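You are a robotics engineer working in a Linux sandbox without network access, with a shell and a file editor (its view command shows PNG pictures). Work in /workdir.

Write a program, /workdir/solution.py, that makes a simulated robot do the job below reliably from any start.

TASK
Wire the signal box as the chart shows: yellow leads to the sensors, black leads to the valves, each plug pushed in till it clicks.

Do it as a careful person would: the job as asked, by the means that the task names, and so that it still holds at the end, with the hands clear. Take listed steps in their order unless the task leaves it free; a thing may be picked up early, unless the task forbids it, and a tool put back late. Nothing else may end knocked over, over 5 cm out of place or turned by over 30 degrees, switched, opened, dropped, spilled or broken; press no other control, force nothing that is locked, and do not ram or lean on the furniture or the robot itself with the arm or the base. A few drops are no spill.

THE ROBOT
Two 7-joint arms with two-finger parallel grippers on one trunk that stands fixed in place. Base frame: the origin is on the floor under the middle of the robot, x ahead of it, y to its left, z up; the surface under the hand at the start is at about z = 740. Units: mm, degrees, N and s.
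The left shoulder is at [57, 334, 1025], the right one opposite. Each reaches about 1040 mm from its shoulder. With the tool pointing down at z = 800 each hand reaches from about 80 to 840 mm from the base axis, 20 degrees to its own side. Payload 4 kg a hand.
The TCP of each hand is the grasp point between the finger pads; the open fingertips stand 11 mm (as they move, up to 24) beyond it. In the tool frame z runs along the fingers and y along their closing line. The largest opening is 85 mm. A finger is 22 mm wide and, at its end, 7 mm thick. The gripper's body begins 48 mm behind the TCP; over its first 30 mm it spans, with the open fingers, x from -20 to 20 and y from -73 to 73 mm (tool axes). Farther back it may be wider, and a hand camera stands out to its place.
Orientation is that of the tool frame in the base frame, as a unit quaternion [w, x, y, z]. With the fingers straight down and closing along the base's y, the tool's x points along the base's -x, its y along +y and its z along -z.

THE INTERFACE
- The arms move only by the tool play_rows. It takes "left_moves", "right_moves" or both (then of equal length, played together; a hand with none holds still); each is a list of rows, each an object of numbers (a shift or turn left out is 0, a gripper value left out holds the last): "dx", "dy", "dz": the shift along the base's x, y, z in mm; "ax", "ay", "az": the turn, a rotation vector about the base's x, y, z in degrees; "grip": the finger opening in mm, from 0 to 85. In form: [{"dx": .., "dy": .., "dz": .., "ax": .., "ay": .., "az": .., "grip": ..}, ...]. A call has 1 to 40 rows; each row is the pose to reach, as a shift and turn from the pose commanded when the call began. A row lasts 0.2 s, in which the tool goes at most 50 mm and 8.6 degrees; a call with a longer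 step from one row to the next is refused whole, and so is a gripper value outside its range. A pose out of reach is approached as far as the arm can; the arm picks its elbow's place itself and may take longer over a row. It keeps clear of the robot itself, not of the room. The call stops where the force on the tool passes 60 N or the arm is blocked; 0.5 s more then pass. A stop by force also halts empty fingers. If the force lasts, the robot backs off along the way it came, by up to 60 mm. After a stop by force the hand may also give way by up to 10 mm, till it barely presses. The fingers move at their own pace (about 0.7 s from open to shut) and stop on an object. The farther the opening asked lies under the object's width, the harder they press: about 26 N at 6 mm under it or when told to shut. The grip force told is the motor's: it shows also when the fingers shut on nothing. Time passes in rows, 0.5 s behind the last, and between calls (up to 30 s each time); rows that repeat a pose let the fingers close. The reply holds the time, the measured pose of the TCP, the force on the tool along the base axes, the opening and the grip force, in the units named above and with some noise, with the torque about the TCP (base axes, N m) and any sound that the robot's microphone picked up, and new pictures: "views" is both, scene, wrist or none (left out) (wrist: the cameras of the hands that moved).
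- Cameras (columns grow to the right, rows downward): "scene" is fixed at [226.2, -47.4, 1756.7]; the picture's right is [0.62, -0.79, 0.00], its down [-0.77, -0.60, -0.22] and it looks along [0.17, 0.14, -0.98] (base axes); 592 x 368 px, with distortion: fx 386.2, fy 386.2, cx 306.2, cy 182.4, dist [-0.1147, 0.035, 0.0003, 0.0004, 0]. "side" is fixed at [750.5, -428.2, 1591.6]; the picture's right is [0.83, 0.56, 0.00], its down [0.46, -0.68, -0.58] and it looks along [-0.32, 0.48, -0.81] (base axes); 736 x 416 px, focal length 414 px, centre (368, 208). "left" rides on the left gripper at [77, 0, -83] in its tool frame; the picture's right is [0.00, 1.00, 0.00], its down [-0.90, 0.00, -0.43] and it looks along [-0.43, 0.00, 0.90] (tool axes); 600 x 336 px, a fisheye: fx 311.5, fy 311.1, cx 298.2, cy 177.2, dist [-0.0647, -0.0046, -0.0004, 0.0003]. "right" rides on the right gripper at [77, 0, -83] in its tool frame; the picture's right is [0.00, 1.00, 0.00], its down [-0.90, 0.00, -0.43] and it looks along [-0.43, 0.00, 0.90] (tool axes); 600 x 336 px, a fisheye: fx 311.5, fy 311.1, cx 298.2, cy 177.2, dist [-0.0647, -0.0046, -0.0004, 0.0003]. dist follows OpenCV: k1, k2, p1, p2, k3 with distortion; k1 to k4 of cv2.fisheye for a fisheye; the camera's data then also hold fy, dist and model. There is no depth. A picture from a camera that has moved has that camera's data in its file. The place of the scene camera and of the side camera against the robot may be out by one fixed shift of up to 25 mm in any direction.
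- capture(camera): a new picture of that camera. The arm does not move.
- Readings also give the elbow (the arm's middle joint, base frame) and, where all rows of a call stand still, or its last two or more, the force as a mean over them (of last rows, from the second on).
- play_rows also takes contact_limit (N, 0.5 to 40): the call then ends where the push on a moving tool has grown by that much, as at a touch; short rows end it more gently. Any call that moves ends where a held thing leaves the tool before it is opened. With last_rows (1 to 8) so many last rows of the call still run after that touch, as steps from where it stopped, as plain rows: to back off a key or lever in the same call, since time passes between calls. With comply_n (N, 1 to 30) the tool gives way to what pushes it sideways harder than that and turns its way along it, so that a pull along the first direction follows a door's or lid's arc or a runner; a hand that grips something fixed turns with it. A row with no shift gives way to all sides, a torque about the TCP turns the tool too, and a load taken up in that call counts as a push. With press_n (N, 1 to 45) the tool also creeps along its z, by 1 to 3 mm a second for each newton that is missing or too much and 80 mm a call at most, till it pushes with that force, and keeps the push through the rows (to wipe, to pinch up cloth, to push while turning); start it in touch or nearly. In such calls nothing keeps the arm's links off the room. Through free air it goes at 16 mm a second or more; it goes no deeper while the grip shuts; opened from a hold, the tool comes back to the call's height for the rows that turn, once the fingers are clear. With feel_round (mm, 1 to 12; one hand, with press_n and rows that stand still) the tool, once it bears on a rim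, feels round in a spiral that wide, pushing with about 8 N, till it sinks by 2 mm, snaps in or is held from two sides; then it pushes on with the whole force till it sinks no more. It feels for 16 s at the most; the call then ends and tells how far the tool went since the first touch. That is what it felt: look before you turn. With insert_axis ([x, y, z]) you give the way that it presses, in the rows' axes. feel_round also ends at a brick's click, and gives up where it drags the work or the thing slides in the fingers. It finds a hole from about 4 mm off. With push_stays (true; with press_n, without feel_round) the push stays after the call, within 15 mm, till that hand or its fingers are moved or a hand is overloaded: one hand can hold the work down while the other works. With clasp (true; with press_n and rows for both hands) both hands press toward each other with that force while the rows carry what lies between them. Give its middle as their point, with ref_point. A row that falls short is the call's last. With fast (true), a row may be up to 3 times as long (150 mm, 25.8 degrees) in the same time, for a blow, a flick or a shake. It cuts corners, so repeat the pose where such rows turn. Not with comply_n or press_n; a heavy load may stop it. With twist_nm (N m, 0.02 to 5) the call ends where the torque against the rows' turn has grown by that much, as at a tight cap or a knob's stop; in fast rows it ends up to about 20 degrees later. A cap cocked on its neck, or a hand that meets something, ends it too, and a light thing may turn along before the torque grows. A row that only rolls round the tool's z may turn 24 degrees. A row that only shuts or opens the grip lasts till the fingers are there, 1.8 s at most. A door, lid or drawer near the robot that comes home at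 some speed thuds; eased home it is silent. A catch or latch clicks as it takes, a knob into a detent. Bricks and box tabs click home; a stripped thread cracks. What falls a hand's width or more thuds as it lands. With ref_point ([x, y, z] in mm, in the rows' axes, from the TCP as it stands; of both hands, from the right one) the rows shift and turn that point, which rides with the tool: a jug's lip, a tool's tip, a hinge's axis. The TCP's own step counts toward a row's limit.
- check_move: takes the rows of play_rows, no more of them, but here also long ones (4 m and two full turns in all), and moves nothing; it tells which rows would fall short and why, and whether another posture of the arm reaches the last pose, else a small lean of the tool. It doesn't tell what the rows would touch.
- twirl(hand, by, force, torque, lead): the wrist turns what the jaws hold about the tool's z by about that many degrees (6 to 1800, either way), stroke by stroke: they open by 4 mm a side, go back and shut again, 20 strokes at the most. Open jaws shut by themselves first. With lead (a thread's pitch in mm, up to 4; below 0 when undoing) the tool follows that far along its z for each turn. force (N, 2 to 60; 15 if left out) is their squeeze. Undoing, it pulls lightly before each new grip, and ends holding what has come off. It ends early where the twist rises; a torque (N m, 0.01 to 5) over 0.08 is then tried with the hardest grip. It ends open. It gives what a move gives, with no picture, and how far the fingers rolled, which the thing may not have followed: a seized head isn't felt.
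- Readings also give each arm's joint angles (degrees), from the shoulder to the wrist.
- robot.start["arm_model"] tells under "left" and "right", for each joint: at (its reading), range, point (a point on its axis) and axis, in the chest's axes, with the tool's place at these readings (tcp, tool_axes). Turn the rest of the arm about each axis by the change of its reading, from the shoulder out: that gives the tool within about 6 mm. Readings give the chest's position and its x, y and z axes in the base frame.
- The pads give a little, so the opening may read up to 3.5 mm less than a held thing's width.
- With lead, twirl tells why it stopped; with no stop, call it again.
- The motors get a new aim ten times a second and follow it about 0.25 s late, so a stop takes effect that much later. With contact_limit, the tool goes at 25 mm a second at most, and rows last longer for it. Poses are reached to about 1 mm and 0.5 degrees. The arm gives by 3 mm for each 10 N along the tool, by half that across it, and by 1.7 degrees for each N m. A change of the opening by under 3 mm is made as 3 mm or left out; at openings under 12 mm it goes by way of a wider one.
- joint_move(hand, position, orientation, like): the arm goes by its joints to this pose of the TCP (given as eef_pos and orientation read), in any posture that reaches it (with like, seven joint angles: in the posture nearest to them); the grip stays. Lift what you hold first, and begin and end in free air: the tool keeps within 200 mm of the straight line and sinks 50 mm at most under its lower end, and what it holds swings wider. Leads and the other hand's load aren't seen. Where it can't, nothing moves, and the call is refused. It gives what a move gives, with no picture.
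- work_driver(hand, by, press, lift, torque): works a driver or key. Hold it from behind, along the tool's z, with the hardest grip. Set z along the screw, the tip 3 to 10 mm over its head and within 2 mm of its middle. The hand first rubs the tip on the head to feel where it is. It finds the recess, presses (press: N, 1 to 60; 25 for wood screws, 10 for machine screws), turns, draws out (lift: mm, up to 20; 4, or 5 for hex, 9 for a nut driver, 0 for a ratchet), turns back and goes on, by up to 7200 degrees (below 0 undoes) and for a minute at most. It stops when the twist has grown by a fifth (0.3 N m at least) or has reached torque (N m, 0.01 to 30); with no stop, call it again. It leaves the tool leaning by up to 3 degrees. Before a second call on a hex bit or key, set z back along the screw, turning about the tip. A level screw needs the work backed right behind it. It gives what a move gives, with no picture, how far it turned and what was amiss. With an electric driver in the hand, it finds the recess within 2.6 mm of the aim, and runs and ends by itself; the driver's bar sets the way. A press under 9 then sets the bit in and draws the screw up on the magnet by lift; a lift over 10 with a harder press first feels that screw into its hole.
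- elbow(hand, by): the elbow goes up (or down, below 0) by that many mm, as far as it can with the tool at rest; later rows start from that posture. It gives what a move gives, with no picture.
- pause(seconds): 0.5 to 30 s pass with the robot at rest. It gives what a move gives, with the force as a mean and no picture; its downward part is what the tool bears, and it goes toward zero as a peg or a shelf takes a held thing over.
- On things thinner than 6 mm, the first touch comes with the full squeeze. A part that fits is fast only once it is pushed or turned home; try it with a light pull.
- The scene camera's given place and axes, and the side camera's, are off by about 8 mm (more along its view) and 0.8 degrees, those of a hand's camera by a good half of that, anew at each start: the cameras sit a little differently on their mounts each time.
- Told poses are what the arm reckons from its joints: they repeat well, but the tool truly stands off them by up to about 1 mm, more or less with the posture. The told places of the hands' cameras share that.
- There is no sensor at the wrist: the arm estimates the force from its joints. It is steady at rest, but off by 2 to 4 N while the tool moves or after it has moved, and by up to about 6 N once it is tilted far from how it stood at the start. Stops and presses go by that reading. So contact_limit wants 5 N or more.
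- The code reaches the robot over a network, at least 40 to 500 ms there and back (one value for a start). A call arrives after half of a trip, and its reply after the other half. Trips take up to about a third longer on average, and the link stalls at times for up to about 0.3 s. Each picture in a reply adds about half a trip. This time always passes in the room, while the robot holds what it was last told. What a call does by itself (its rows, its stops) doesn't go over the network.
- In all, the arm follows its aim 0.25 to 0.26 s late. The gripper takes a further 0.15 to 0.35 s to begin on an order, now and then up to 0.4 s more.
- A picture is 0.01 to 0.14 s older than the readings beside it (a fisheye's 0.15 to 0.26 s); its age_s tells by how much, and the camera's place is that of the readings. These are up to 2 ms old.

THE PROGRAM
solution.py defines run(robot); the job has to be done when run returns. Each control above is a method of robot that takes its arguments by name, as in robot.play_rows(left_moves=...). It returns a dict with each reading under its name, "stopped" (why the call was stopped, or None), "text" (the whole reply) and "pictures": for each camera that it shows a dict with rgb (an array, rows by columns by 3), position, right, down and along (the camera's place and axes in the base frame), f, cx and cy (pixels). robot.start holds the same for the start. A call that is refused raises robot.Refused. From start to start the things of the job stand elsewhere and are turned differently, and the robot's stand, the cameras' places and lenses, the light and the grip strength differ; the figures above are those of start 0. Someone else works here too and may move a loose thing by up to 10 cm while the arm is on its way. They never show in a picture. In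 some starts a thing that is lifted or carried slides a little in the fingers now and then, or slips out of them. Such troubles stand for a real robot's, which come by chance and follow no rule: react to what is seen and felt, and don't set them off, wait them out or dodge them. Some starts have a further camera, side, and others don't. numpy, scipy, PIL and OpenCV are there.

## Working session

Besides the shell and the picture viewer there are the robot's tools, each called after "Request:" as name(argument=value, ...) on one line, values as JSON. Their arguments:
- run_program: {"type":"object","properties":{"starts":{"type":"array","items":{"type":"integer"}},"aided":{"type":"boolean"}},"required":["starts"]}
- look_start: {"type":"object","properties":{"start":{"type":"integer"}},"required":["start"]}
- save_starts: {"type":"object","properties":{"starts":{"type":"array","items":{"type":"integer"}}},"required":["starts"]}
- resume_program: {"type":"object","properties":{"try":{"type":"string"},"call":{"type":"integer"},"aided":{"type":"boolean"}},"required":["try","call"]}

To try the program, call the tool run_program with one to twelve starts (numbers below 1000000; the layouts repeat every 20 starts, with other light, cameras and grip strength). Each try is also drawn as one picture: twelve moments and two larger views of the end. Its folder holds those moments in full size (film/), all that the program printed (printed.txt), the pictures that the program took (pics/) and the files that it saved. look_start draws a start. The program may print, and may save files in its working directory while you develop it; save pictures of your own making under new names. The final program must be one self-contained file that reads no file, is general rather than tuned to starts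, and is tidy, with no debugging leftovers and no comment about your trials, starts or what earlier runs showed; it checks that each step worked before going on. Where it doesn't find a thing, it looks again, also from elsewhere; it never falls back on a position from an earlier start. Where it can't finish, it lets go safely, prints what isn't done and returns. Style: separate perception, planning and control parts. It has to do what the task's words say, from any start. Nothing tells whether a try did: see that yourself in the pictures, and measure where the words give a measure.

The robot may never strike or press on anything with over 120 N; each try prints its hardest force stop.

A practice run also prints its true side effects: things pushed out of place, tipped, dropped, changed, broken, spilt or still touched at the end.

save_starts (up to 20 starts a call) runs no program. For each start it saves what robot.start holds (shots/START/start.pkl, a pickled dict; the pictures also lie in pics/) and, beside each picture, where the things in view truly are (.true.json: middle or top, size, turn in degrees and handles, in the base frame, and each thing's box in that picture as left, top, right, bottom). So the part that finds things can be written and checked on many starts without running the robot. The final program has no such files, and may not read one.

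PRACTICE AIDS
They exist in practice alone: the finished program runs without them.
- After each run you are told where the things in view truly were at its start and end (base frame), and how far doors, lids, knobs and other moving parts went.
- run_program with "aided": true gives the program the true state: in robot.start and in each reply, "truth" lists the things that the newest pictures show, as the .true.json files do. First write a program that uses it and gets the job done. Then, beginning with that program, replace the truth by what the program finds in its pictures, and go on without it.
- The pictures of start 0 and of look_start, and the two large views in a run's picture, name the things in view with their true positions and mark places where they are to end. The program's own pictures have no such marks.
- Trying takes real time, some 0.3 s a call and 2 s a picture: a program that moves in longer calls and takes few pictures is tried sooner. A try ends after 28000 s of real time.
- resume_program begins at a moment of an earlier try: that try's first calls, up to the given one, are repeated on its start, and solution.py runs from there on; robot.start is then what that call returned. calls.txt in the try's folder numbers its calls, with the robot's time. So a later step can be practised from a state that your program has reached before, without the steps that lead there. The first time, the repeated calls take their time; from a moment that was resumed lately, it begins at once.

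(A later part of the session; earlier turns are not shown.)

```bash
cd /workdir && cat src/a_base.py src/b_view.py && cat t22.py && cat ed.py
```

```text
"""Wires the signal box as its chart shows.

The hand cameras find the rail of sensors, box and valves, are calibrated on
its sockets, and read the chart. Then, plug by plug: survey the bench, trace
which plugs share a lead, pick one up, and push it in till it clicks.

Lengths are in mm, angles in degrees, forces in N. The file has four parts:
the models of the things, perception, planning and control.
"""
import contextlib
import itertools
from dataclasses import dataclass, replace
from functools import cached_property, lru_cache

import cv2
import numpy as np
from scipy import ndimage, optimize, special
from scipy.spatial.transform import Rotation

# =============================================================================
# Models: the rail, the plugs and the gripper
# =============================================================================

HANDS = ("left", "right")
COLOURS = ("yellow", "black")
UP = np.array([0.0, 0.0, 1.0])

# Places of the sockets along the rail, to the left of the box's middle one.
SOCKETS = np.array([330, 280, 230, 180, 120, 80, 40, 0, -40, -80, -120, -190, -250, -310.0])
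DEVICES = {"yellow": (0, 1, 2, 3), "black": (11, 12, 13)}
PORTS = {"yellow": (4, 5, 6, 7), "black": (8, 9, 10)}
BENCH_Z = 740.0
BENCH_DEPTH = 335.0         # before the sockets
SOCKET_HEIGHT = 42.0        # over the bench
RAIL_TOP = 24.5             # over the sockets

# A plug is measured along its axis from the middle of its barrel.
BARREL_RADIUS = 6.5
BARREL_END = 11.3
COLLAR_END = 17.5
PIN_END = 26.5
BOOT_END = -21.5
PLUG_SHAPE = ((BOOT_END, -11.4, -BARREL_END, COLLAR_END, 17.6, PIN_END), (3.0, 4.5, 6.5, 6.2, 1.8, 1.8))
CABLE_RADIUS = 2.2
CABLE_LENGTH = 415.0

FINGER_HALF_WIDTH = 11.0
WIDE_OPEN = 85.0


def unit(vector):
    return vector / np.linalg.norm(vector, axis=-1, keepdims=True)


def distances(first, second):
    """From each of the first points to each of the second, seen from above."""
    return np.linalg.norm(first[:, None, :2] - second[None, :, :2], axis=-1)


def wrap(angle):
    return (angle + 180.0) % 360.0 - 180.0


def frame(yaw=0.0, pitch=0.0, roll=0.0):
    """Axes (ahead, left, up) as columns; a positive pitch raises the first."""
    (cy, cp, cr), (sy, sp, sr) = np.cos(np.radians([yaw, pitch, roll])), np.sin(np.radians([yaw, pitch, roll]))
    return np.array([[cy * cp, -sy * cr - cy * sp * sr, sy * sr - cy * sp * cr],
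                     [sy * cp, cy * cr - sy * sp * sr, -cy * sr - sy * sp * cr],
                     [sp, cp * sr, cp * cr]])


def bearing(vector):
    return np.degrees(np.arctan2(vector[1], vector[0]))


def tool_frame(yaw=0.0, pitch=0.0, roll=0.0):
    """Axes of a tool that points down, its camera behind it; pitch swings it ahead."""
    return frame(yaw, pitch, roll) * [-1.0, 1.0, -1.0]


def fingertip(opening):
    """How far the fingertips stand beyond the TCP."""
    return 24.3 - 13.3 * (opening / 85.0) ** 2.6


@lru_cache(None)
def finger_hulls(opening):
    """Corners of convex hulls round the fingers and their links, in tool axes."""
    tip, half = fingertip(opening), opening / 2
    pad = ((half, tip), (half + 7.5, tip), (half, tip - 38), (half + 15, tip - 20), (half + 15, tip - 38))
    links = ((half + 1, tip - 37), (half + 13, tip - 37), (half + 32, tip - 46),
             (half + 34, tip - 58), (12, -75), (42, -75))
    return [np.array([(x, side * y, z) for x in (-reach, reach) for y, z in outline])
            for side in (1, -1) for reach, outline in ((FINGER_HALF_WIDTH, pad), (19, links))]


@lru_cache(None)
def finger_undersides(opening):
    """Points 1.5 mm apart on what the fingers and their links show from their tips, in tool axes."""
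    x, y = np.mgrid[-18.75:19:1.5, 0.75:34:1.5].reshape(2, -1)
    pad = (abs(x) < FINGER_HALF_WIDTH) & (y < 15)
    back = np.where(pad, np.interp(y, (7.5, 15), (0, 20)), np.interp(y, (13, 32), (37, 46)))
    return np.vstack([np.c_[x, side * (opening / 2 + y), fingertip(opening) - back] for side in (1, -1)])


@dataclass
class Rail:
    """The row of sockets. Its own axes: ahead (into them), left, up from the middle one."""
    origin: np.ndarray
    yaw: float

    @cached_property
    def axes(self):
        return frame(self.yaw)

    @property
    def bench(self):
        return self.origin[2] - SOCKET_HEIGHT

    def point(self, ahead, left, up=0.0):
        return self.origin + np.stack(np.broadcast_arrays(ahead, left, up), -1) @ self.axes.T

    def local(self, points):
        return (points - self.origin) @ self.axes

    def socket(self, index):
        return self.point(0.0, SOCKETS[index])

    def seated(self, index):
        """The plug as it sits in that socket."""
        return Plug(self.point(-COLLAR_END, SOCKETS[index]), self.yaw, socket=index)


@dataclass(eq=False)
class Plug:
    centre: np.ndarray
    yaw: float
    pitch: float = 0.0
    score: float = 1.0
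    socket: int = None

    @cached_property
    def axes(self):
        return frame(self.yaw, self.pitch)

    def point(self, ahead, left=0.0, up=0.0):
        return self.centre + np.stack(np.broadcast_arrays(ahead, left, up), -1) @ self.axes.T

    @cached_property
    def balls(self):
        """Its shape, as rows of x, y, z and radius."""
        stations = np.arange(BOOT_END, PIN_END)
        return np.c_[self.point(stations), np.interp(stations, *PLUG_SHAPE)]


@dataclass
class Pose:
    """A hand's TCP and its tool axes (as columns)."""
    tcp: np.ndarray
    tool: np.ndarray

    def shifted(self, by):
        return Pose(self.tcp + by, self.tool)

    def place(self, points):
        """Where these points in tool axes are in the room."""
        return self.tcp + points @ self.tool.T


@dataclass
class Hold:
    """How a plug sits in a hand: its centre in tool axes, and the tool's pitch against it."""
    centre: np.ndarray
    pitch: float

    def pose(self, plug, roll=0.0):
        """The hand's pose that brings the held plug there, rolled about the plug's axis."""
        tool = frame(plug.yaw, plug.pitch, roll) @ tool_frame(pitch=self.pitch)
        return Pose(plug.centre - tool @ self.centre, tool)


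@dataclass(eq=False)
class Lead:
    """Two plugs, and where their cable lies on the bench from the first to the second."""
    colour: str
    plugs: tuple
    cable: np.ndarray
    doubt: float = 0.0

    def cable_from(self, plug):
        return self.cable if plug is self.plugs[0] else self.cable[::-1]

    @property
    def sockets(self):
        return [plug.socket for plug in self.plugs if plug.socket is not None]

    def balls(self, but=None):
        """Its shape as in Plug.balls, but for one plug and the cable next to it. It hangs down from the sockets."""
        cable = self.cable if but is None else self.cable_from(but)[10:]
        drop = np.zeros(len(cable))
        for plug in self.plugs:
            if plug.socket is not None:
                away = distances(cable, plug.centre[None])[:, 0]
                drop = np.maximum(drop, np.interp(away, (60, 200), (SOCKET_HEIGHT - 2 * CABLE_RADIUS, 0)))
        return np.vstack([np.c_[cable + drop[:, None] * UP, np.full(len(cable), CABLE_RADIUS)],
                          *(plug.balls for plug in self.plugs if plug is not but)])


@dataclass(frozen=True)
class Wire:
    """One row of the chart."""
    colour: str
    sockets: tuple


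# =============================================================================
# Perception
# =============================================================================

class View:
    """A picture of a hand camera, with the hand's pose when it was taken.

    mount holds the camera's turn against its told axes (a rotation vector)
    and its place from the TCP, in those axes; rail is where that arm finds it.
    """

    def __init__(self, picture, pose, opening, mount, rail=None):
        self.rgb = picture["rgb"].astype(np.float32)
        self.focal = np.array([picture["f"], picture.get("fy", picture["f"])])
        self.middle = np.array([picture["cx"], picture["cy"]])
        self.lens = np.asarray(picture["dist"], float)
        self.told_axes = np.array([picture[key] for key in ("right", "down", "along")], float)
        self.pose, self.opening = pose, opening
        self.place(mount, rail)

    def place(self, mount, rail):
        self.rail = rail
        self.axes = Rotation.from_rotvec(mount[:3]).as_matrix() @ self.told_axes
        self.position = self.pose.tcp + mount[3:] @ self.told_axes

    def project(self, points):
        seen = (points - self.position) @ self.axes.T
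        across = np.hypot(seen[..., 0], seen[..., 1]) + 1e-9
        angle = np.minimum(np.arctan2(across, seen[..., 2]), 1.5)
        radius = angle * np.polyval([*self.lens[::-1], 1.0], angle ** 2)
        return seen[..., :2] * (radius / across)[..., None] * self.focal + self.middle

    def shadow(self, point, height):
        """The points at that height which these hide."""
        return point + (point - self.position) * (height - point[..., 2:]) / (point[..., 2:] - self.position[2])

    def sample(self, layer, points):
        """Values of a layer of this picture at points in the room (two or more axes of them)."""
        pixels = self.project(points).astype(np.float32)
        values = cv2.remap(layer, pixels.reshape(-1, pixels.shape[-2], 2), None, cv2.INTER_LINEAR)
        return values.reshape(pixels.shape[:-1] + layer.shape[2:])

    def beside(self, balls):
        """1 where the picture does not show these balls (rows of x, y, z and radius) or their blurred edges."""
        mask = np.ones(self.rgb.shape[:2], np.float32)
        radii = (balls[:, 3] + 1.2) * self.focal[0] / np.linalg.norm(balls[:, :3] - self.position, axis=1)
        for pixel, radius in zip(16 * self.project(balls[:, :3]), 16 * radii):
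            cv2.circle(mask, pixel.astype(int).tolist(), int(radius), 0, -1, shift=4)
        return mask

    @cached_property
    def clear(self):
        """1 where the picture shows the room, 0 on the fingers and round the rim."""
        rows, columns = np.indices(self.rgb.shape[:2])
        inside = np.hypot(columns - self.middle[0], rows - self.middle[1]) < 0.92 * self.focal[0]
        inside[:2] = inside[-2:] = inside[:, :2] = inside[:, -2:] = False
        mask = inside.astype(np.uint8)
        for hull in finger_hulls(round(self.opening)):
            pixels = self.project(self.pose.place(hull)).round().astype(np.int32)
            cv2.fillConvexPoly(mask, cv2.convexHull(pixels), 0)
        return cv2.erode(mask, np.ones((3, 3), np.uint8)).astype(np.float32)

    @cached_property
    def sharp(self):
        """Like clear, but fading out toward the fingers and the picture's blurred rim."""
        rows, columns = np.indices(self.rgb.shape[:2])
        radius = np.hypot(columns - self.middle[0], rows - self.middle[1]) / self.focal[0]
        margin = cv2.distanceTransform(self.clear.astype(np.uint8), cv2.DIST_L2, 3)
        return (np.clip(margin / 12, 0, 1) ** 2 * np.exp(-(radius / 0.6) ** 4)).astype(np.float32)

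    @cached_property
    def balanced(self):
        """The picture with the bench's own colour scaled to 1."""
        bench = self.rail.point(*np.meshgrid(np.arange(-300, -10, 5.0), np.arange(-400, 400, 5.0)), -SOCKET_HEIGHT)
        seen = self.sample(self.clear, bench) > 0.99
        weight = np.linalg.norm(bench[seen] - self.position, axis=1) ** -3
        colours = self.sample(self.rgb, bench)[seen]
        order = colours.argsort(0)
        middle = (weight[order].cumsum(0) < weight.sum() / 2).sum(0)
        return self.rgb / colours[order[middle, range(3)], range(3)]

    @cached_property
    def shades(self):
        """How far each pixel looks like a yellow lead, a black lead or bare metal: 0 not, 1 surely."""
        red, green, blue = np.moveaxis(self.balanced, -1, 0)
        yellow = ((green - blue) - 0.8 * (red - green)) / (red + green + 0.1)
        height = self.position[2] - self.rail.bench
        size = int(14 * self.focal[0] / height) * 2 + 1
        ground = cv2.morphologyEx(cv2.blur(red, (3, 3)), cv2.MORPH_CLOSE, np.ones((size, size), np.uint8))
        dark = 1 - red / np.clip(ground, 0.55, 1.05)
        # Shadows and seams keep the bench's hue, but so do cables that are seen from far.
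        grey = cv2.blur(blue - red, (3, 3)) / (cv2.blur(blue + red, (3, 3)) + 0.02)
        grey = np.interp(grey, (0.03, 0.11), (np.interp(height, (215, 270), (0.4, 1)), 1)).astype(np.float32)
        return {"yellow": (yellow - 0.03) / 0.3, "black": (dark - 0.25) / 0.43 * grey,
                "metal": np.minimum((blue - red - 0.15) / 0.3, 1) * np.clip((blue - 0.55) / 0.35, 0, 1)}

    @cached_property
    def tints(self):
        return {name: np.clip(shade, 0, 1) for name, shade in self.shades.items()}


def locate_rail(views):
    """Finds the rail roughly by the pattern of its top; gives it and the match (up to 1)."""
    def features(image):
        red, green, blue = np.log(np.moveaxis(image, -1, 0) + 12)
        return np.dstack([(red + green + blue) / 3, 2 * (green - blue), 2 * (red - green)])

    cell, deepest, leftmost = 2.0, 66.0, 356.0
    ahead, left = np.meshgrid(np.arange(deepest, 0, -cell), np.arange(leftmost, -336, -cell), indexing="ij")
    pattern = np.zeros(ahead.shape + (3,), np.float32)
    pattern[(abs(left) < 141) & (ahead < 64)] = (90, 100, 112)
    for index, place in enumerate(SOCKETS):
        off = abs(left - place)
        if index in DEVICES["yellow"]:
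            pattern[(off < 20) & (ahead < 32)] = (190, 165, 40)
        if index in DEVICES["black"]:
            pattern[(off < 20) & (ahead < 30)] = (30, 30, 30)
        label = (170, 150, 45) if index in PORTS["yellow"] else (180, 178, 172)
        pattern[(off < 18.5) & (ahead > 7) & (ahead < 24)] = label
    known = (pattern[..., 0] > 0).astype(np.float32)

    height = BENCH_Z + SOCKET_HEIGHT
    x, y = np.meshgrid(np.arange(950, 400, -cell), np.arange(640, -640, -cell), indexing="ij")
    best, match = None, -1.0
    for yaw in np.arange(-15, 15.1, 1.5):
        plane = np.dstack([x, y, np.full_like(x, height + RAIL_TOP)]) @ frame(yaw).T
        nearest = np.argmin([abs(plane[..., 1] - view.position[1]) for view in views], 0)
        top = np.choose(nearest[..., None], [view.sample(view.rgb, plane) for view in views])
        scores = cv2.matchTemplate(features(top), features(pattern), cv2.TM_CCOEFF_NORMED, mask=known)
        scores[~(abs(scores) <= 1)] = -1
        at = np.unravel_index(scores.argmax(), scores.shape)
        if scores[at] > match:
            best = Rail(frame(yaw) @ [x[at] - deepest, y[at] - leftmost, height], yaw)
            match = scores[at]
    return best, match


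def find_socket(view, index, search):
    """Where an empty socket is seen on the rail's face, within search of its place, or None."""
    cell, radii = 0.5, (-1.0, 3.0, 4.0, 7.5, 10.2)      # hole, steel rim, brass ring, housing
    span = np.arange(-10.5, 10.51, cell)
    distance = np.hypot(*np.meshgrid(span, span))
    zones = [np.clip((distance - inner) / cell + 0.5, 0, 1) * np.clip((outer - distance) / cell + 0.5, 0, 1)
             for inner, outer in zip(radii, radii[1:])]
    margin = len(span) // 2

    def mean(image, zone):
        return cv2.filter2D(image, -1, zone / zone.sum())[margin:-margin, margin:-margin]

    steps = np.arange(-10.5 - search, 10.51 + search, cell)
    left, up = np.meshgrid(steps, steps)
    face = np.sqrt(view.sample(view.rgb, view.rail.point(0.0, SOCKETS[index] + left, up)))
    whole = sum(zones)
    overall = mean(face, whole)
    means = [mean(face, zone) for zone in zones]
    variance = mean((face ** 2).sum(-1), whole) - (overall ** 2).sum(-1)
    explained = sum(zone.sum() * ((m - overall) ** 2).sum(-1) for zone, m in zip(zones, means))
    fit = explained / whole.sum() / (variance + 0.02) * (means[2].sum(-1) > means[0].sum(-1) + 1)
    row, column = np.unravel_index(fit.argmax(), fit.shape)
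    if fit[row, column] < 0.55 or not (0 < row < len(fit) - 1 and 0 < column < len(fit) - 1):
        return None

    def summit(at, before, peak, after):
        return (at + 0.5 * (before - after) / (before - 2 * peak + after - 1e-9)) * cell - search

    return view.rail.point(0.0, SOCKETS[index] + summit(column, *fit[row, column - 1:column + 2]),
                           summit(row, *fit[row - 1:row + 2, column]))


def sockets_in_sight(view):
    places = view.rail.point(0.0, SOCKETS)
    rays = (places - view.position) @ view.rail.axes
    distance = np.linalg.norm(rays, axis=1)
    unhidden = view.sample(view.clear, places[None])[0] > 0.99
    return np.flatnonzero(unhidden & (distance < 330) & (rays[:, 0] > 0.4 * distance))


def calibrate(views, rail, mount):
    """Fits a camera's mount and the rail's place to the sockets seen in its views.

    Gives the rail, the mount and the number of sightings that agree with them.
    """
    def apply(values):
        fitted = Rail(values[:3], values[3])
        for view in views:
            view.place(values[4:], fitted)
        return fitted

    def errors(values):
        fitted = apply(values)
        misses = [view.project(fitted.point(0.0, SOCKETS[indices])) - pixels
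                  for view, indices, pixels in sightings]
        doubt = (values[4:] - mount) / np.repeat([0.03, 15.0], 3)
        return np.concatenate([miss.ravel() for miss in misses] + [doubt])

    values = np.array([*rail.origin, rail.yaw, *mount])
    for search in (14, 5, 2):
        apply(values)
        sightings = []
        for view in views:
            found = {index: find_socket(view, index, search) for index in sockets_in_sight(view)}
            found = {index: place for index, place in found.items() if place is not None}
            if found:
                sightings.append((view, list(found), view.project(np.array(list(found.values())))))
        if len(sightings) < 3:
            return rail, mount, 0
        values = optimize.least_squares(errors, values, loss="soft_l1", f_scale=0.7, x_scale="jac").x
    misses = np.linalg.norm(errors(values)[:-6].reshape(-1, 2), axis=1)
    return apply(values), values[4:], int((misses < 1.2).sum())


# replay surveys with the present find_leads and report changes
from dev import *
from audit import fast_notes
import time
W=[M.Wire('yellow',s) for s in((0,5),(1,7),(2,4),(3,6))]+[M.Wire('black',s) for s in((9,11),(10,12),(8,13))]
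for a in sys.argv[1:]:
    r,cs=a.split(':'); c0,c1=map(int,cs.split('-')); prev=[]
    for n in fast_notes(r,'survey'):
        old=thaw(n['leads'])
        if c0<=n['call']<=c1:
            V=thaw(n['views']); rail=V[0].rail; S=n['seated']; t0=time.time(); out=[]
            for c in M.COLOURS:
                taken=[S&set(w.sockets) for w in W if w.colour==c]
                if all(len(t)==2 for t in taken): continue
                L=M.find_leads(M.BenchMap(V,S),c,[rail.seated(*t) for t in taken if len(t)==1],taken.count(set()),[l for l in prev if l.colour==c])
                key=lambda l:sorted(tuple(rail.local(p.centre)[:2].round().astype(int).tolist()) for p in l.plugs)
                out+=['%s%.0f%s'%(c[0],l.doubt,'' if key(l) in [key(o) for o in old] else ' NEW%s'%key(l)) for l in L]
            print(r[-2:],n['call'],len(V),len(old),*out,'%.1fs'%(time.time()-t0))
        prev=old
def sub(f,a,b):
    f='/workdir/src/'+f; s=open(f).read(); assert s.count(a)==1,(f,a,s.count(a)); open(f,'w').write(s.replace(a,b))
def between(f,a,b,new):
    f='/workdir/src/'+f; s=open(f).read(); assert s.count(a)==1,(a,s.count(a)); i=s.index(a); j=s.index(b,i+1) if b else len(s); open(f,'w').write(s[:i]+new+s[j:])
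```

```bash
cd /workdir && cat src/c_chart.py src/e_plan.py
```

```text
def ink(channel, shape):
    """How dark the strokes narrower than shape are against their paper (0 to 1), and that paper."""
    paper = cv2.morphologyEx(channel, cv2.MORPH_CLOSE, np.ones(shape, np.uint8))
    return 1 - (channel + 1) / (paper + 1), paper


def chart_rows(view):
    """Each row of the chart as (colour of its line, writing at its left, writing at its right)."""
    up, left = np.meshgrid(np.arange(340, -20, -1.0), np.arange(420, -420, -1.0), indexing="ij")
    board = view.rail.point(110 + 0.25 * up, left, up - SOCKET_HEIGHT)
    sheet = view.sample(view.rgb, board)
    strokes, paper = ink(sheet[..., 2], (13, 1))
    bars = (strokes > 0.45) & (paper > 0.6 * np.percentile(paper, 90)) & (view.sample(view.clear, board) > 0.5)
    bars = cv2.morphologyEx(bars.astype(np.uint8), cv2.MORPH_OPEN, np.ones((2, 21), np.uint8))
    labels, count = ndimage.label(bars)
    lines = []
    for label in range(1, count + 1):
        rows, columns = np.nonzero(labels == label)
        ends = np.array([columns.min(), columns.max()])
        if 80 < np.ptp(ends) < 200 and len(rows) > 2.5 * np.ptp(ends):
            red, _, blue = sheet[rows, columns].mean(0)
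            bright = red > 0.6 * paper[rows, columns].mean() and red > 1.5 * blue
            lines.append((np.c_[ends, np.polyval(np.polyfit(columns, rows, 1), ends)],
                          "yellow" if bright else "black"))
    if lines:
        usual = np.median([ends[:, 0] for ends, _ in lines], 0)
        lines = [line for line in lines if abs(line[0][:, 0] - usual).max() < 25]
    if len(lines) < 4:
        return []
    lines.sort(key=lambda line: line[0][0, 1])
    pitch, begin, end, width = 44, 220, 410, 540
    upright = np.array([[(begin, pitch * (row + 0.5)), (end, pitch * (row + 0.5))] for row in range(len(lines))])
    warp, _ = cv2.findHomography(np.vstack([ends for ends, _ in lines]), np.vstack(upright))
    writing, _ = ink(cv2.warpPerspective(sheet[..., 0], warp, (width, pitch * len(lines))), (15, 15))
    return [(colour, strip[:, :begin], strip[:, end:])
            for (_, colour), strip in zip(lines, np.split(writing, len(lines)))]


def socket_name(views, index):
    """The writing on a socket's label, from the view that faces it best; None if it is hidden."""
    ahead, left = np.meshgrid(np.arange(28, 2, -0.3), np.arange(22, -22, -0.3), indexing="ij")
    label = (abs(left) < 17.5) & (abs(ahead - 15) < 8.5)
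    best, name = 0.0, None
    for view in views:
        top = view.rail.point(ahead, SOCKETS[index] + left, RAIL_TOP)
        ray = view.position - top.mean((0, 1))
        quality = ray[2] / np.linalg.norm(ray) ** 3
        if quality > best and view.sample(view.clear, top)[label].min() > 0.5:
            writing = ink(view.sample(view.rgb, top)[..., 0], (15, 15))[0] * label
            rows, columns = np.nonzero(label & (writing >= 0.55 * writing.max()))
            best, name = quality, writing[rows.min() - 2:rows.max() + 3, columns.min() - 2:columns.max() + 3]
    return name


def likeness(word, strip):
    """The best match of a word, at any size, within a strip; its last sign counts as much again."""
    best = 0.0
    for height, stretch in itertools.product(range(14, 33), (0.84, 0.92, 1.0, 1.08, 1.17)):
        width = round(word.shape[1] * height / word.shape[0] * stretch)
        if height < width < strip.shape[1]:
            scaled = cv2.resize(word, (width, height), interpolation=cv2.INTER_AREA)
            last = width - round(0.8 * height)
            whole = cv2.matchTemplate(strip, scaled, cv2.TM_CCOEFF_NORMED)
            end = cv2.matchTemplate(strip[:, last:], scaled[:, last:], cv2.TM_CCOEFF_NORMED)
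            at = np.unravel_index(whole.argmax(), whole.shape)
            best = max(best, whole[at] + cv2.dilate(end, np.ones((1, 3), np.uint8))[at])
    return best


def read_chart(chart_view, label_views):
    """The wires that the chart asks for, and by how much that reading beats the next best."""
    rows = chart_rows(chart_view)
    names = [socket_name(label_views, index) for index in range(len(SOCKETS))]
    wires, margin = [], np.inf
    for colour in COLOURS:
        own = [row for row in rows if row[0] == colour]
        if len(own) != len(DEVICES[colour]) or any(name is None for name in names):
            return [], 0.0
        columns = []
        for side, sockets in ((1, DEVICES[colour]), (2, PORTS[colour])):
            table = [{index: likeness(names[index], row[side]) for index in sockets} for row in own]
            ranked = sorted((sum(entry[index] for entry, index in zip(table, order)), order)
                            for order in itertools.permutations(sockets))
            columns.append(ranked[-1][1])
            margin = min(margin, ranked[-1][0] - ranked[-2][0])
        wires += [Wire(colour, tuple(sorted(pair))) for pair in zip(*columns)]
    return wires, margin




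# =============================================================================
# Planning
# =============================================================================
# Options are weighed by costs: about 1 is a slight risk, and HOPELESS is as bad as having to pull a plug free.

HOPELESS = 8.0
WRIST_BEHIND_TCP = 310.0
PLUG_OPENINGS = {21.0: 0.0, 17.0: 0.7}                          # with their costs
PLUG_GRIPS = {-1.0: 0.0, -4.5: 0.4, 2.0: 0.6, -8.0: 1.2}        # places along the barrel, with their costs
CABLE_OPENINGS = {13.0: 0.0, 9.0: 0.7}
COMB_OPENING = 26.0
SIDESTEP_HEIGHT = 16.0
PULL_HEIGHT = 13.0


class Reach:
    """What one arm can do near the rail."""

    def __init__(self, start, hand):
        chest = np.array(start["chest position"]), np.array(start["chest axes"])
        shoulder, elbow, wrist = chest[0] + np.array(start["arm_model"][hand]["point"])[1::2] @ chest[1]
        self.shoulder = shoulder
        self.length = np.linalg.norm(elbow - shoulder) + np.linalg.norm(wrist - elbow)
        self.side = 1 if hand == "left" else -1

    def spare(self, pose):
        """How much farther the arm could stretch."""
        return self.length - np.linalg.norm(pose.tcp - WRIST_BEHIND_TCP * pose.tool[:, 2] - self.shoulder)

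    def nearest_yaw(self, yaw):
        """The heading nearest to that one which the wrist can turn to."""
        return self.side * np.clip(self.side * wrap(yaw), -52, 120)

    def eased(self, pose):
        """A pose for looking at the bench, leaned toward the shoulder as far as it takes to reach it."""
        pivot = np.r_[pose.tcp[:2], BENCH_Z]
        turn = Rotation.from_rotvec(unit(np.cross(UP, self.shoulder - pivot)), degrees=True).as_matrix()
        eased = pose
        for _ in range(30):
            if self.spare(eased) < 40:
                eased = Pose(pivot + turn @ (eased.tcp - pivot), turn @ eased.tool)
        lowest = [leaned.place(np.vstack(finger_hulls(WIDE_OPEN)))[:, 2].min() for leaned in (pose, eased)]
        return eased.shifted(UP * (lowest[0] - lowest[1]))

    def strain(self, rail, pose, opening):
        """The cost of a pose: 0 for an easy one, infinite out of reach or too near the rail."""
        spare, yaw = self.spare(pose), bearing(np.cross(pose.tool[:, 1], UP))
        if spare < 25 or abs(self.nearest_yaw(yaw) - yaw) > 0.1:
            return np.inf
        corners = rail.local(pose.place(np.vstack(finger_hulls(opening))))
        room = np.maximum(-corners[:, 0], corners[:, 2] - RAIL_TOP).min()
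        return np.inf if room < 1.5 else (max(100 - spare, 0) / 45) ** 2 + (max(5 - room, 0) / 2) ** 2


@dataclass
class Grasp:
    """How to take a thing: the fingers, that far open, come down through the poses of the way and shut at the pose.

    If the way ends elsewhere, they open there and comb along the thing, which pushes its neighbours aside.
    """
    cost: float
    hold: Hold = None
    pose: Pose = None
    opening: float = None
    way: tuple = ()


def bench_hold(radius, pitch, along=0.0):
    """The hold on a round thing that lies on the bench, in which the fingertips just miss the bench."""
    lean = np.radians(pitch)
    tips = 0.15 * radius + FINGER_HALF_WIDTH * abs(np.sin(lean))
    return Hold(np.array([along, 0.0, fingertip(2 * radius) + (tips - radius) / np.cos(lean)]), pitch)


def choose_roll(reach, rail, hold, socket):
    """The easiest roll of the hand about a held plug for pushing it into a socket: (cost, roll)."""
    home = rail.seated(socket)
    return min((reach.strain(rail, hold.pose(home, roll), max(PLUG_OPENINGS)) + (roll / 14) ** 2, roll)
               for roll in range(-24, 25, 6))


def effort(reach, rail, plug, socket):
    """Roughly what it costs that arm to take a plug and push it in, were nothing in the way."""
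    costs = [np.inf]
    for pitch in (0, 6, 12, 18):
        holds = {along: bench_hold(BARREL_RADIUS, pitch, along) for along in (-1.0, -8.0)}
        cost = min(reach.strain(rail, hold.pose(plug), min(PLUG_OPENINGS)) + PLUG_GRIPS[along]
                   for along, hold in holds.items()) + (pitch / 8) ** 2
        if cost < min(costs):
            costs.append(cost + choose_roll(reach, rail, holds[-1.0], socket)[0])
    return min(costs)


def hindrance(clutter, pose, opening, hanging=True):
    """The cost of what gets under or between open fingers that sink to a pose."""
    x, y = np.mgrid[-12:12.1:1.5, -opening / 2 + 0.75:opening / 2:1.5].reshape(2, -1)
    depths = []
    for points in (finger_undersides(opening), np.c_[x, y, np.full(len(x), fingertip(opening))]):
        points = pose.place(points)
        depths.append(clutter.heights(points, hanging) - (points[:, 2] - clutter.bench.rail.bench))
    depths = np.hstack(depths)
    return 3 * min((depths > 0.5).sum() / 25, 1) + (depths > 7).sum() / 2


def choose_descent(reach, rail, clutter, pose, openings, limit):
    """The best way down to a pose for less than a limit: (cost, opening, poses).

    With a sidestep the fingers sink beside it, and nudge hanging cables away as they move over.
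    """
    best = (limit, None, None)
    for opening, tightness in openings.items():
        if reach.strain(rail, pose, opening) + tightness + hindrance(clutter, pose, opening, hanging=False) > best[0]:
            continue
        for sidestep in (0, -8, 8, -15, 15, -23, 23):
            over = pose.shifted(SIDESTEP_HEIGHT * UP)
            way = (over.shifted(sidestep * pose.tool[:, 1]), over, pose)
            cost = tightness + max(reach.strain(rail, part, opening) for part in way[::2])
            if sidestep:
                cost += 2 + abs(sidestep) / 12 + hindrance(clutter, pose, opening, hanging=False)
            if cost < best[0]:
                cost += hindrance(clutter, way[0] if sidestep else pose, opening)
                best = min(best, (cost, opening, way), key=lambda option: option[0])
    return best


def choose_grasp(reach, rail, clutter, plug, cable, doubts, socket):
    """The best way for an arm to take a plug so that it can push it into a socket; the cost is that of the clutter.

    The fingers land at its barrel, or astride its cable.
    """
    landings = [(None, 0.0)]
    for at in range(10, 60, 7):
        run = (plug.centre - cable[at]) @ plug.axes[:, 0]
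        swept = clutter.cover(plug, (-max(run, 12), 12), 7, hanging=False)
        landings.append((cable[at], 2.5 + run / 40 + min(swept, 2) + 8 * doubts[max(at - 11, 4):at + 12].mean()))
    total, best = np.inf, Grasp(np.inf)
    for (landing, combing), pitch in itertools.product(landings, sorted(range(-4, 21, 2), key=abs)):
        for along, oddness in PLUG_GRIPS.items() if landing is None else [(-1.0, abs(pitch) / 6)]:
            hold = replace(bench_hold(BARREL_RADIUS, pitch, along), pitch=pitch - plug.pitch)
            pose = down = hold.pose(plug)
            ease, openings = choose_roll(reach, rail, hold, socket)[0] + (pitch / 8) ** 2, PLUG_OPENINGS
            if landing is not None:
                down, openings = pose.shifted((landing - plug.point(along)) * [1, 1, 0]), CABLE_OPENINGS
                ease += reach.strain(rail, pose, COMB_OPENING)
            known = ease + combing + oddness
            if known < total:
                cost, opening, way = choose_descent(reach, rail, clutter, down, openings, total - known)
                if way:
                    total = known + cost
                    best = Grasp(total - ease - reach.strain(rail, down, opening), hold, pose, opening, way)
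    return best


def way_out(rail, grasp):
    """Shifts that draw a gripped plug back from under what the fingers have pushed aside, but not toward the rail."""
    back, ahead = unit(grasp.pose.tool[:, 0] * [1, 1, 0]), rail.axes[:, 0]
    landing, over = (pose.tcp - grasp.pose.tcp for pose in (grasp.way[-1], grasp.way[0]))
    low = (10 + max(landing @ back, 0)) * back + 2 * UP
    return [shift - ahead * max(shift @ ahead, 0) for shift in (low, low + over - landing)]


def regrasp(reach, rail, socket, gap):
    """The best way for an arm to take a plug that stands out of a socket by a gap."""
    plug, opening = Plug(rail.seated(socket).point(-gap), rail.yaw), max(PLUG_OPENINGS)
    holds = [bench_hold(BARREL_RADIUS, pitch, -1.0) for pitch in (0, 6, 12, 18)]
    costs = [reach.strain(rail, hold.pose(plug), opening) + (hold.pitch / 8) ** 2 for hold in holds]
    hold = holds[np.argmin(costs)]
    pose = hold.pose(plug)
    return Grasp(min(costs), hold, pose, opening, (pose.shifted(SIDESTEP_HEIGHT * UP), pose))


def awkwardness(reaches, rail, clutter, places, socket):
    """Of some (cost, plug, anything), the one that costs least with the plug to be taken from there."""
    def crowded(plug):
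        ahead, left, _ = rail.local(plug.centre)
        return ((max(-190 - ahead, abs(left) - 350, 0) / 18) ** 2
                + 0.4 * HOPELESS * min(2 * clutter.cover(plug, (-18, 18), 24), 1)
                + HOPELESS * min(2 * clutter.cover(plug, (-24, 16), 20, hanging=False), 1))

    places = sorted(((cost + crowded(plug), plug, rest) for cost, plug, rest in places), key=lambda place: place[0])
    places = [(cost + min(3 * HOPELESS, *(effort(reach, rail, plug, socket) for reach in reaches)), plug, rest)
              for cost, plug, rest in places[:60]]
    return min(places, key=lambda place: place[0], default=(np.inf, None, None))


def choose_rest(reach, reaches, rail, clutter, plug, hold, socket):
    """A free place near where it was taken, for laying a held plug down."""
    places = []
    for ahead, left in itertools.product(range(-45, 61, 15), range(-60, 61, 15)):
        rest = Plug(np.r_[plug.point(ahead, left)[:2], rail.bench + BARREL_RADIUS + 3], plug.yaw)
        places.append((np.hypot(ahead, left) / 40 + reach.strain(rail, hold.pose(rest), max(PLUG_OPENINGS)), rest, None))
    return awkwardness(reaches, rail, clutter, places, socket)[1]


def crowding(plug, balls, blur):
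    """The cost to be expected from taking a plug beside a thing whose place is known to within blur."""
    ahead, left, up = ((balls[:, :3] - plug.centre) @ plug.axes).T
    top = up + BARREL_RADIUS + balls[:, 3]
    aside = np.interp(top, (5, 13, 25, 42, 48), (14, 16, 22, 25, 40)) + balls[:, 3] - abs(left)
    along = np.interp(top, (42, 48), (9, 18)) + 0.5 * balls[:, 3] - abs(ahead + 2)
    harm = np.where(balls[:, 3] > 3, HOPELESS, 0.45 * HOPELESS)
    return (harm * special.ndtr(aside / blur) * special.ndtr(along / blur)).max()


def laid_lead(rail, wire):
    """Roughly how the lead of a finished wire comes to lie."""
    first, second = SOCKETS[list(wire.sockets)]
    part = np.linspace(-1, 1, 83)
    out = 1 - abs(part)
    depth = COLLAR_END - BOOT_END + out * np.sqrt(CABLE_LENGTH ** 2 - 1.3 * (first - second) ** 2) / 2
    left = (first + second) / 2 + (second - first) / 2 * np.sign(part) * (1 - out ** 2)
    return Lead(wire.colour, tuple(map(rail.seated, wire.sockets)), rail.point(-depth, left, CABLE_RADIUS - SOCKET_HEIGHT))


def sweeping(rail, lead, laid, other):
    """The cost of the plugs of another lead that the cable of a lead rolls away as it is drawn to where it is laid."""
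    cable = lead.cable_from(max(lead.plugs, key=lambda plug: rail.local(plug.centre)[1]))
    cable = cable[np.linspace(0, len(cable) - 1, len(laid.cable)).astype(int)]
    path = np.linspace(cable, laid.cable, 24)[1:].reshape(-1, 3)
    dragging = path[rail.local(path)[:, 0] < -110]
    plugs = np.array([plug.centre for plug in other.plugs if plug.socket is None])
    return 0.5 * HOPELESS * special.ndtr((14 - distances(plugs, dragging).min(1)) / 8).max()


def left_behind(rail, plug, partner, socket):
    """Where the partner comes to lie when a lead's first plug is put in, and the cost of the doubt about that.

    If the plug moves well away from it, the springy cable only turns it outward; else it rolls off.
    """
    (ahead, left, _), (own_ahead, own_left, up) = rail.local(plug.centre), rail.local(partner.centre)
    outward = np.sign(own_left - left)
    spacing = (own_left - SOCKETS[socket]) * outward
    wider = max(spacing - 60, 0)
    own_ahead = min(own_ahead + 8 + 0.32 * (-COLLAR_END - ahead) * np.exp(-wider / 100), -PIN_END)
    own_left += outward * (30 * np.exp(-wider / 50) - max(spacing - 320, 0))
    yaw = outward * min(0.17 * wider + 0.35 * (-COLLAR_END - own_ahead), 85)
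    doubt = min((max(135 - spacing, 0) / 35) ** 2 + (max(spacing - 250, 0) / 45) ** 2, HOPELESS)
    return Plug(rail.point(own_ahead, own_left, up), rail.yaw + yaw), doubt


@dataclass
class Step:
    """One plug of a lead, and the socket that it goes into."""
    lead: Lead
    plug: Plug
    socket: int


def ways_to_wire(rail, lead, wires, seated):
    """Each way to go on with a lead: its wire, its cost of its own, and its plugs to take, each with its socket."""
    loose = sorted((plug for plug in lead.plugs if plug.socket is None), key=lambda plug: -rail.local(plug.centre)[1])
    for wire in wires:
        empty = [socket for socket in wire.sockets if socket not in seated]
        if wire.colour != lead.colour or len(empty) != len(loose) or not set(lead.sockets) <= set(wire.sockets):
            continue
        for first, (plug, socket) in enumerate(zip(loose, empty)):
            moves, cost = [(plug, socket)], crowding(plug, lead.balls(but=plug), 3)
            if len(loose) == 2:
                partner, doubt = left_behind(rail, plug, loose[1 - first], socket)
                moves.append((partner, empty[1 - first]))
                cost += doubt
            yield wire, cost, moves


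def choose_step(reaches, rail, wires, leads, seated, failures):
    """The first step of the order of work in which the fingers meet the fewest other plugs and cables.

    leads are the unfinished ones, and failures(point) tells how often a step has failed there.
    None if nothing can be done.
    """
    laid = {wire: laid_lead(rail, wire) for wire in wires}
    things = {lead: lead.balls() for lead in leads} | {wire: lead.balls() for wire, lead in laid.items()}
    options = []
    for lead in leads:
        for wire, cost, moves in ways_to_wire(rail, lead, wires, seated):
            cost += sum(0.5 * min(HOPELESS * 1.5, *(effort(reach, rail, *move) for reach in reaches)) for move in moves)
            nuisance = {thing: sum(crowding(plug, balls, 3 + 7 * later + 5 * (thing in wires))
                                   for later, (plug, _) in enumerate(moves))
                        + (0 if thing in wires else sweeping(rail, lead, laid[wire], thing))
                        for thing, balls in things.items() if thing is not lead}
            options.append((wire, cost, nuisance, Step(lead, *moves[0])))

    @lru_cache(None)
    def cheapest(waiting, finished):
        best = (np.inf if waiting else 0.0, None)
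        for wire, cost, nuisance, step in options:
            if step.lead in waiting and wire not in finished:
                others = waiting - {step.lead}
                total = (cost + sum(nuisance[thing] for thing in others | finished)
                         + 5 * sum(len(other.sockets) for other in others)
                         + 0.9 * cheapest(others, finished | {wire})[0])
                if len(waiting) == len(leads):
                    total += 2.5 * failures(step.plug.centre) + 0.4 * max(step.lead.doubt - 11, 0)
                best = min(best, (total, step), key=lambda option: option[0])
        return best

    total, step = cheapest(frozenset(leads), frozenset(wire for wire in wires if seated >= set(wire.sockets)))
    log("plan", total)
    return step


def best_grip(reach, rail, clutter, pieces):
    """The best way to grip one of some thin pieces, each given with a cost: (piece, grasp), or None."""
    best, limit = None, 3 * HOPELESS
    for pitch, (piece, known) in itertools.product((0, 5, 10), pieces):
        if known + pitch / 5 < limit:
            hold = bench_hold(min(piece.centre[2] - rail.bench, BARREL_RADIUS), pitch)
            pose = hold.pose(piece)
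            known += pitch / 5 + 2 * hindrance(clutter, pose, min(CABLE_OPENINGS), hanging=False)
            cost, opening, way = choose_descent(reach, rail, clutter, pose, CABLE_OPENINGS, limit - known)
            if way:
                best, limit = (piece, Grasp(known + cost, hold, pose, opening, way)), known + cost
    return best


def pulling_grips(reach, rail, clutter, plug, cable, doubts):
    """The best grip on each stretch of a plug's cable, and on its pin if the plug is seen plainly."""
    def piece(point, yaw):
        return Plug(np.r_[point[:2], max(point[2], rail.bench + CABLE_RADIUS)], wrap(yaw))

    groups = [[(piece(cable[at] * [1, 1, 0], bearing(cable[at - 8] - cable[at + 8]) + turn),
                at / 60 + 2 * (turn != 0) + 18 * doubts[at - 10:at + 11].mean())
               for turn, at in itertools.product((0, -20, 20, 180), stations)]
              for stations in np.arange(14, 158, 3).reshape(-1, 6)]
    if plug.score > 0.45:
        groups.append([(piece(plug.point(PIN_END + 4), plug.yaw + turn), 1.5 + 2 * (turn != 0)) for turn in (0, 180)])
    return list(filter(None, (best_grip(reach, rail, clutter, pieces) for pieces in groups)))


def choose_pull(reach, reaches, rail, clutter, grips, plug, socket):
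    """How to pull on a plug's pin or cable so that the plug trails to a free and handy place.

    Gives the cost, and the piece that is gripped with the grasp and the pose to pull to.
    """
    options = []
    for (piece, grasp), turn, distance in itertools.product(grips, range(-75, 76, 15), (30, 50, 75, 110)):
        heading, length = bearing(plug.centre - piece.centre), np.linalg.norm(plug.centre - piece.centre)
        swing = turn - 2 * np.degrees(np.arctan(np.tan(np.radians(turn / 2)) * np.exp(-distance / length)))
        way = Plug(piece.centre, heading + turn)
        end = grasp.hold.pose(Plug(way.point(-distance), reach.nearest_yaw(piece.yaw + swing)))
        place = way.point(-distance) + length * frame(heading + swing)[:, 0]
        by_pin = length < 40 and abs(wrap(heading - plug.yaw)) > 150
        trailed = Plug(np.r_[place[:2], rail.bench + BARREL_RADIUS], wrap(heading + swing + 180 * by_pin))
        cost = (grasp.cost + distance / 70 + (turn / 50) ** 2 + reach.strain(rail, end, grasp.opening)
                + 1.5 * HOPELESS * min(clutter.cover(way, (-distance - 14, -10), 13), 1.5))
        if rail.local(end.tcp)[0] > 35 - BENCH_DEPTH:
            options.append((cost, trailed, (piece, grasp, end)))
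    return awkwardness(reaches, rail, clutter, options, socket)[::2]
```

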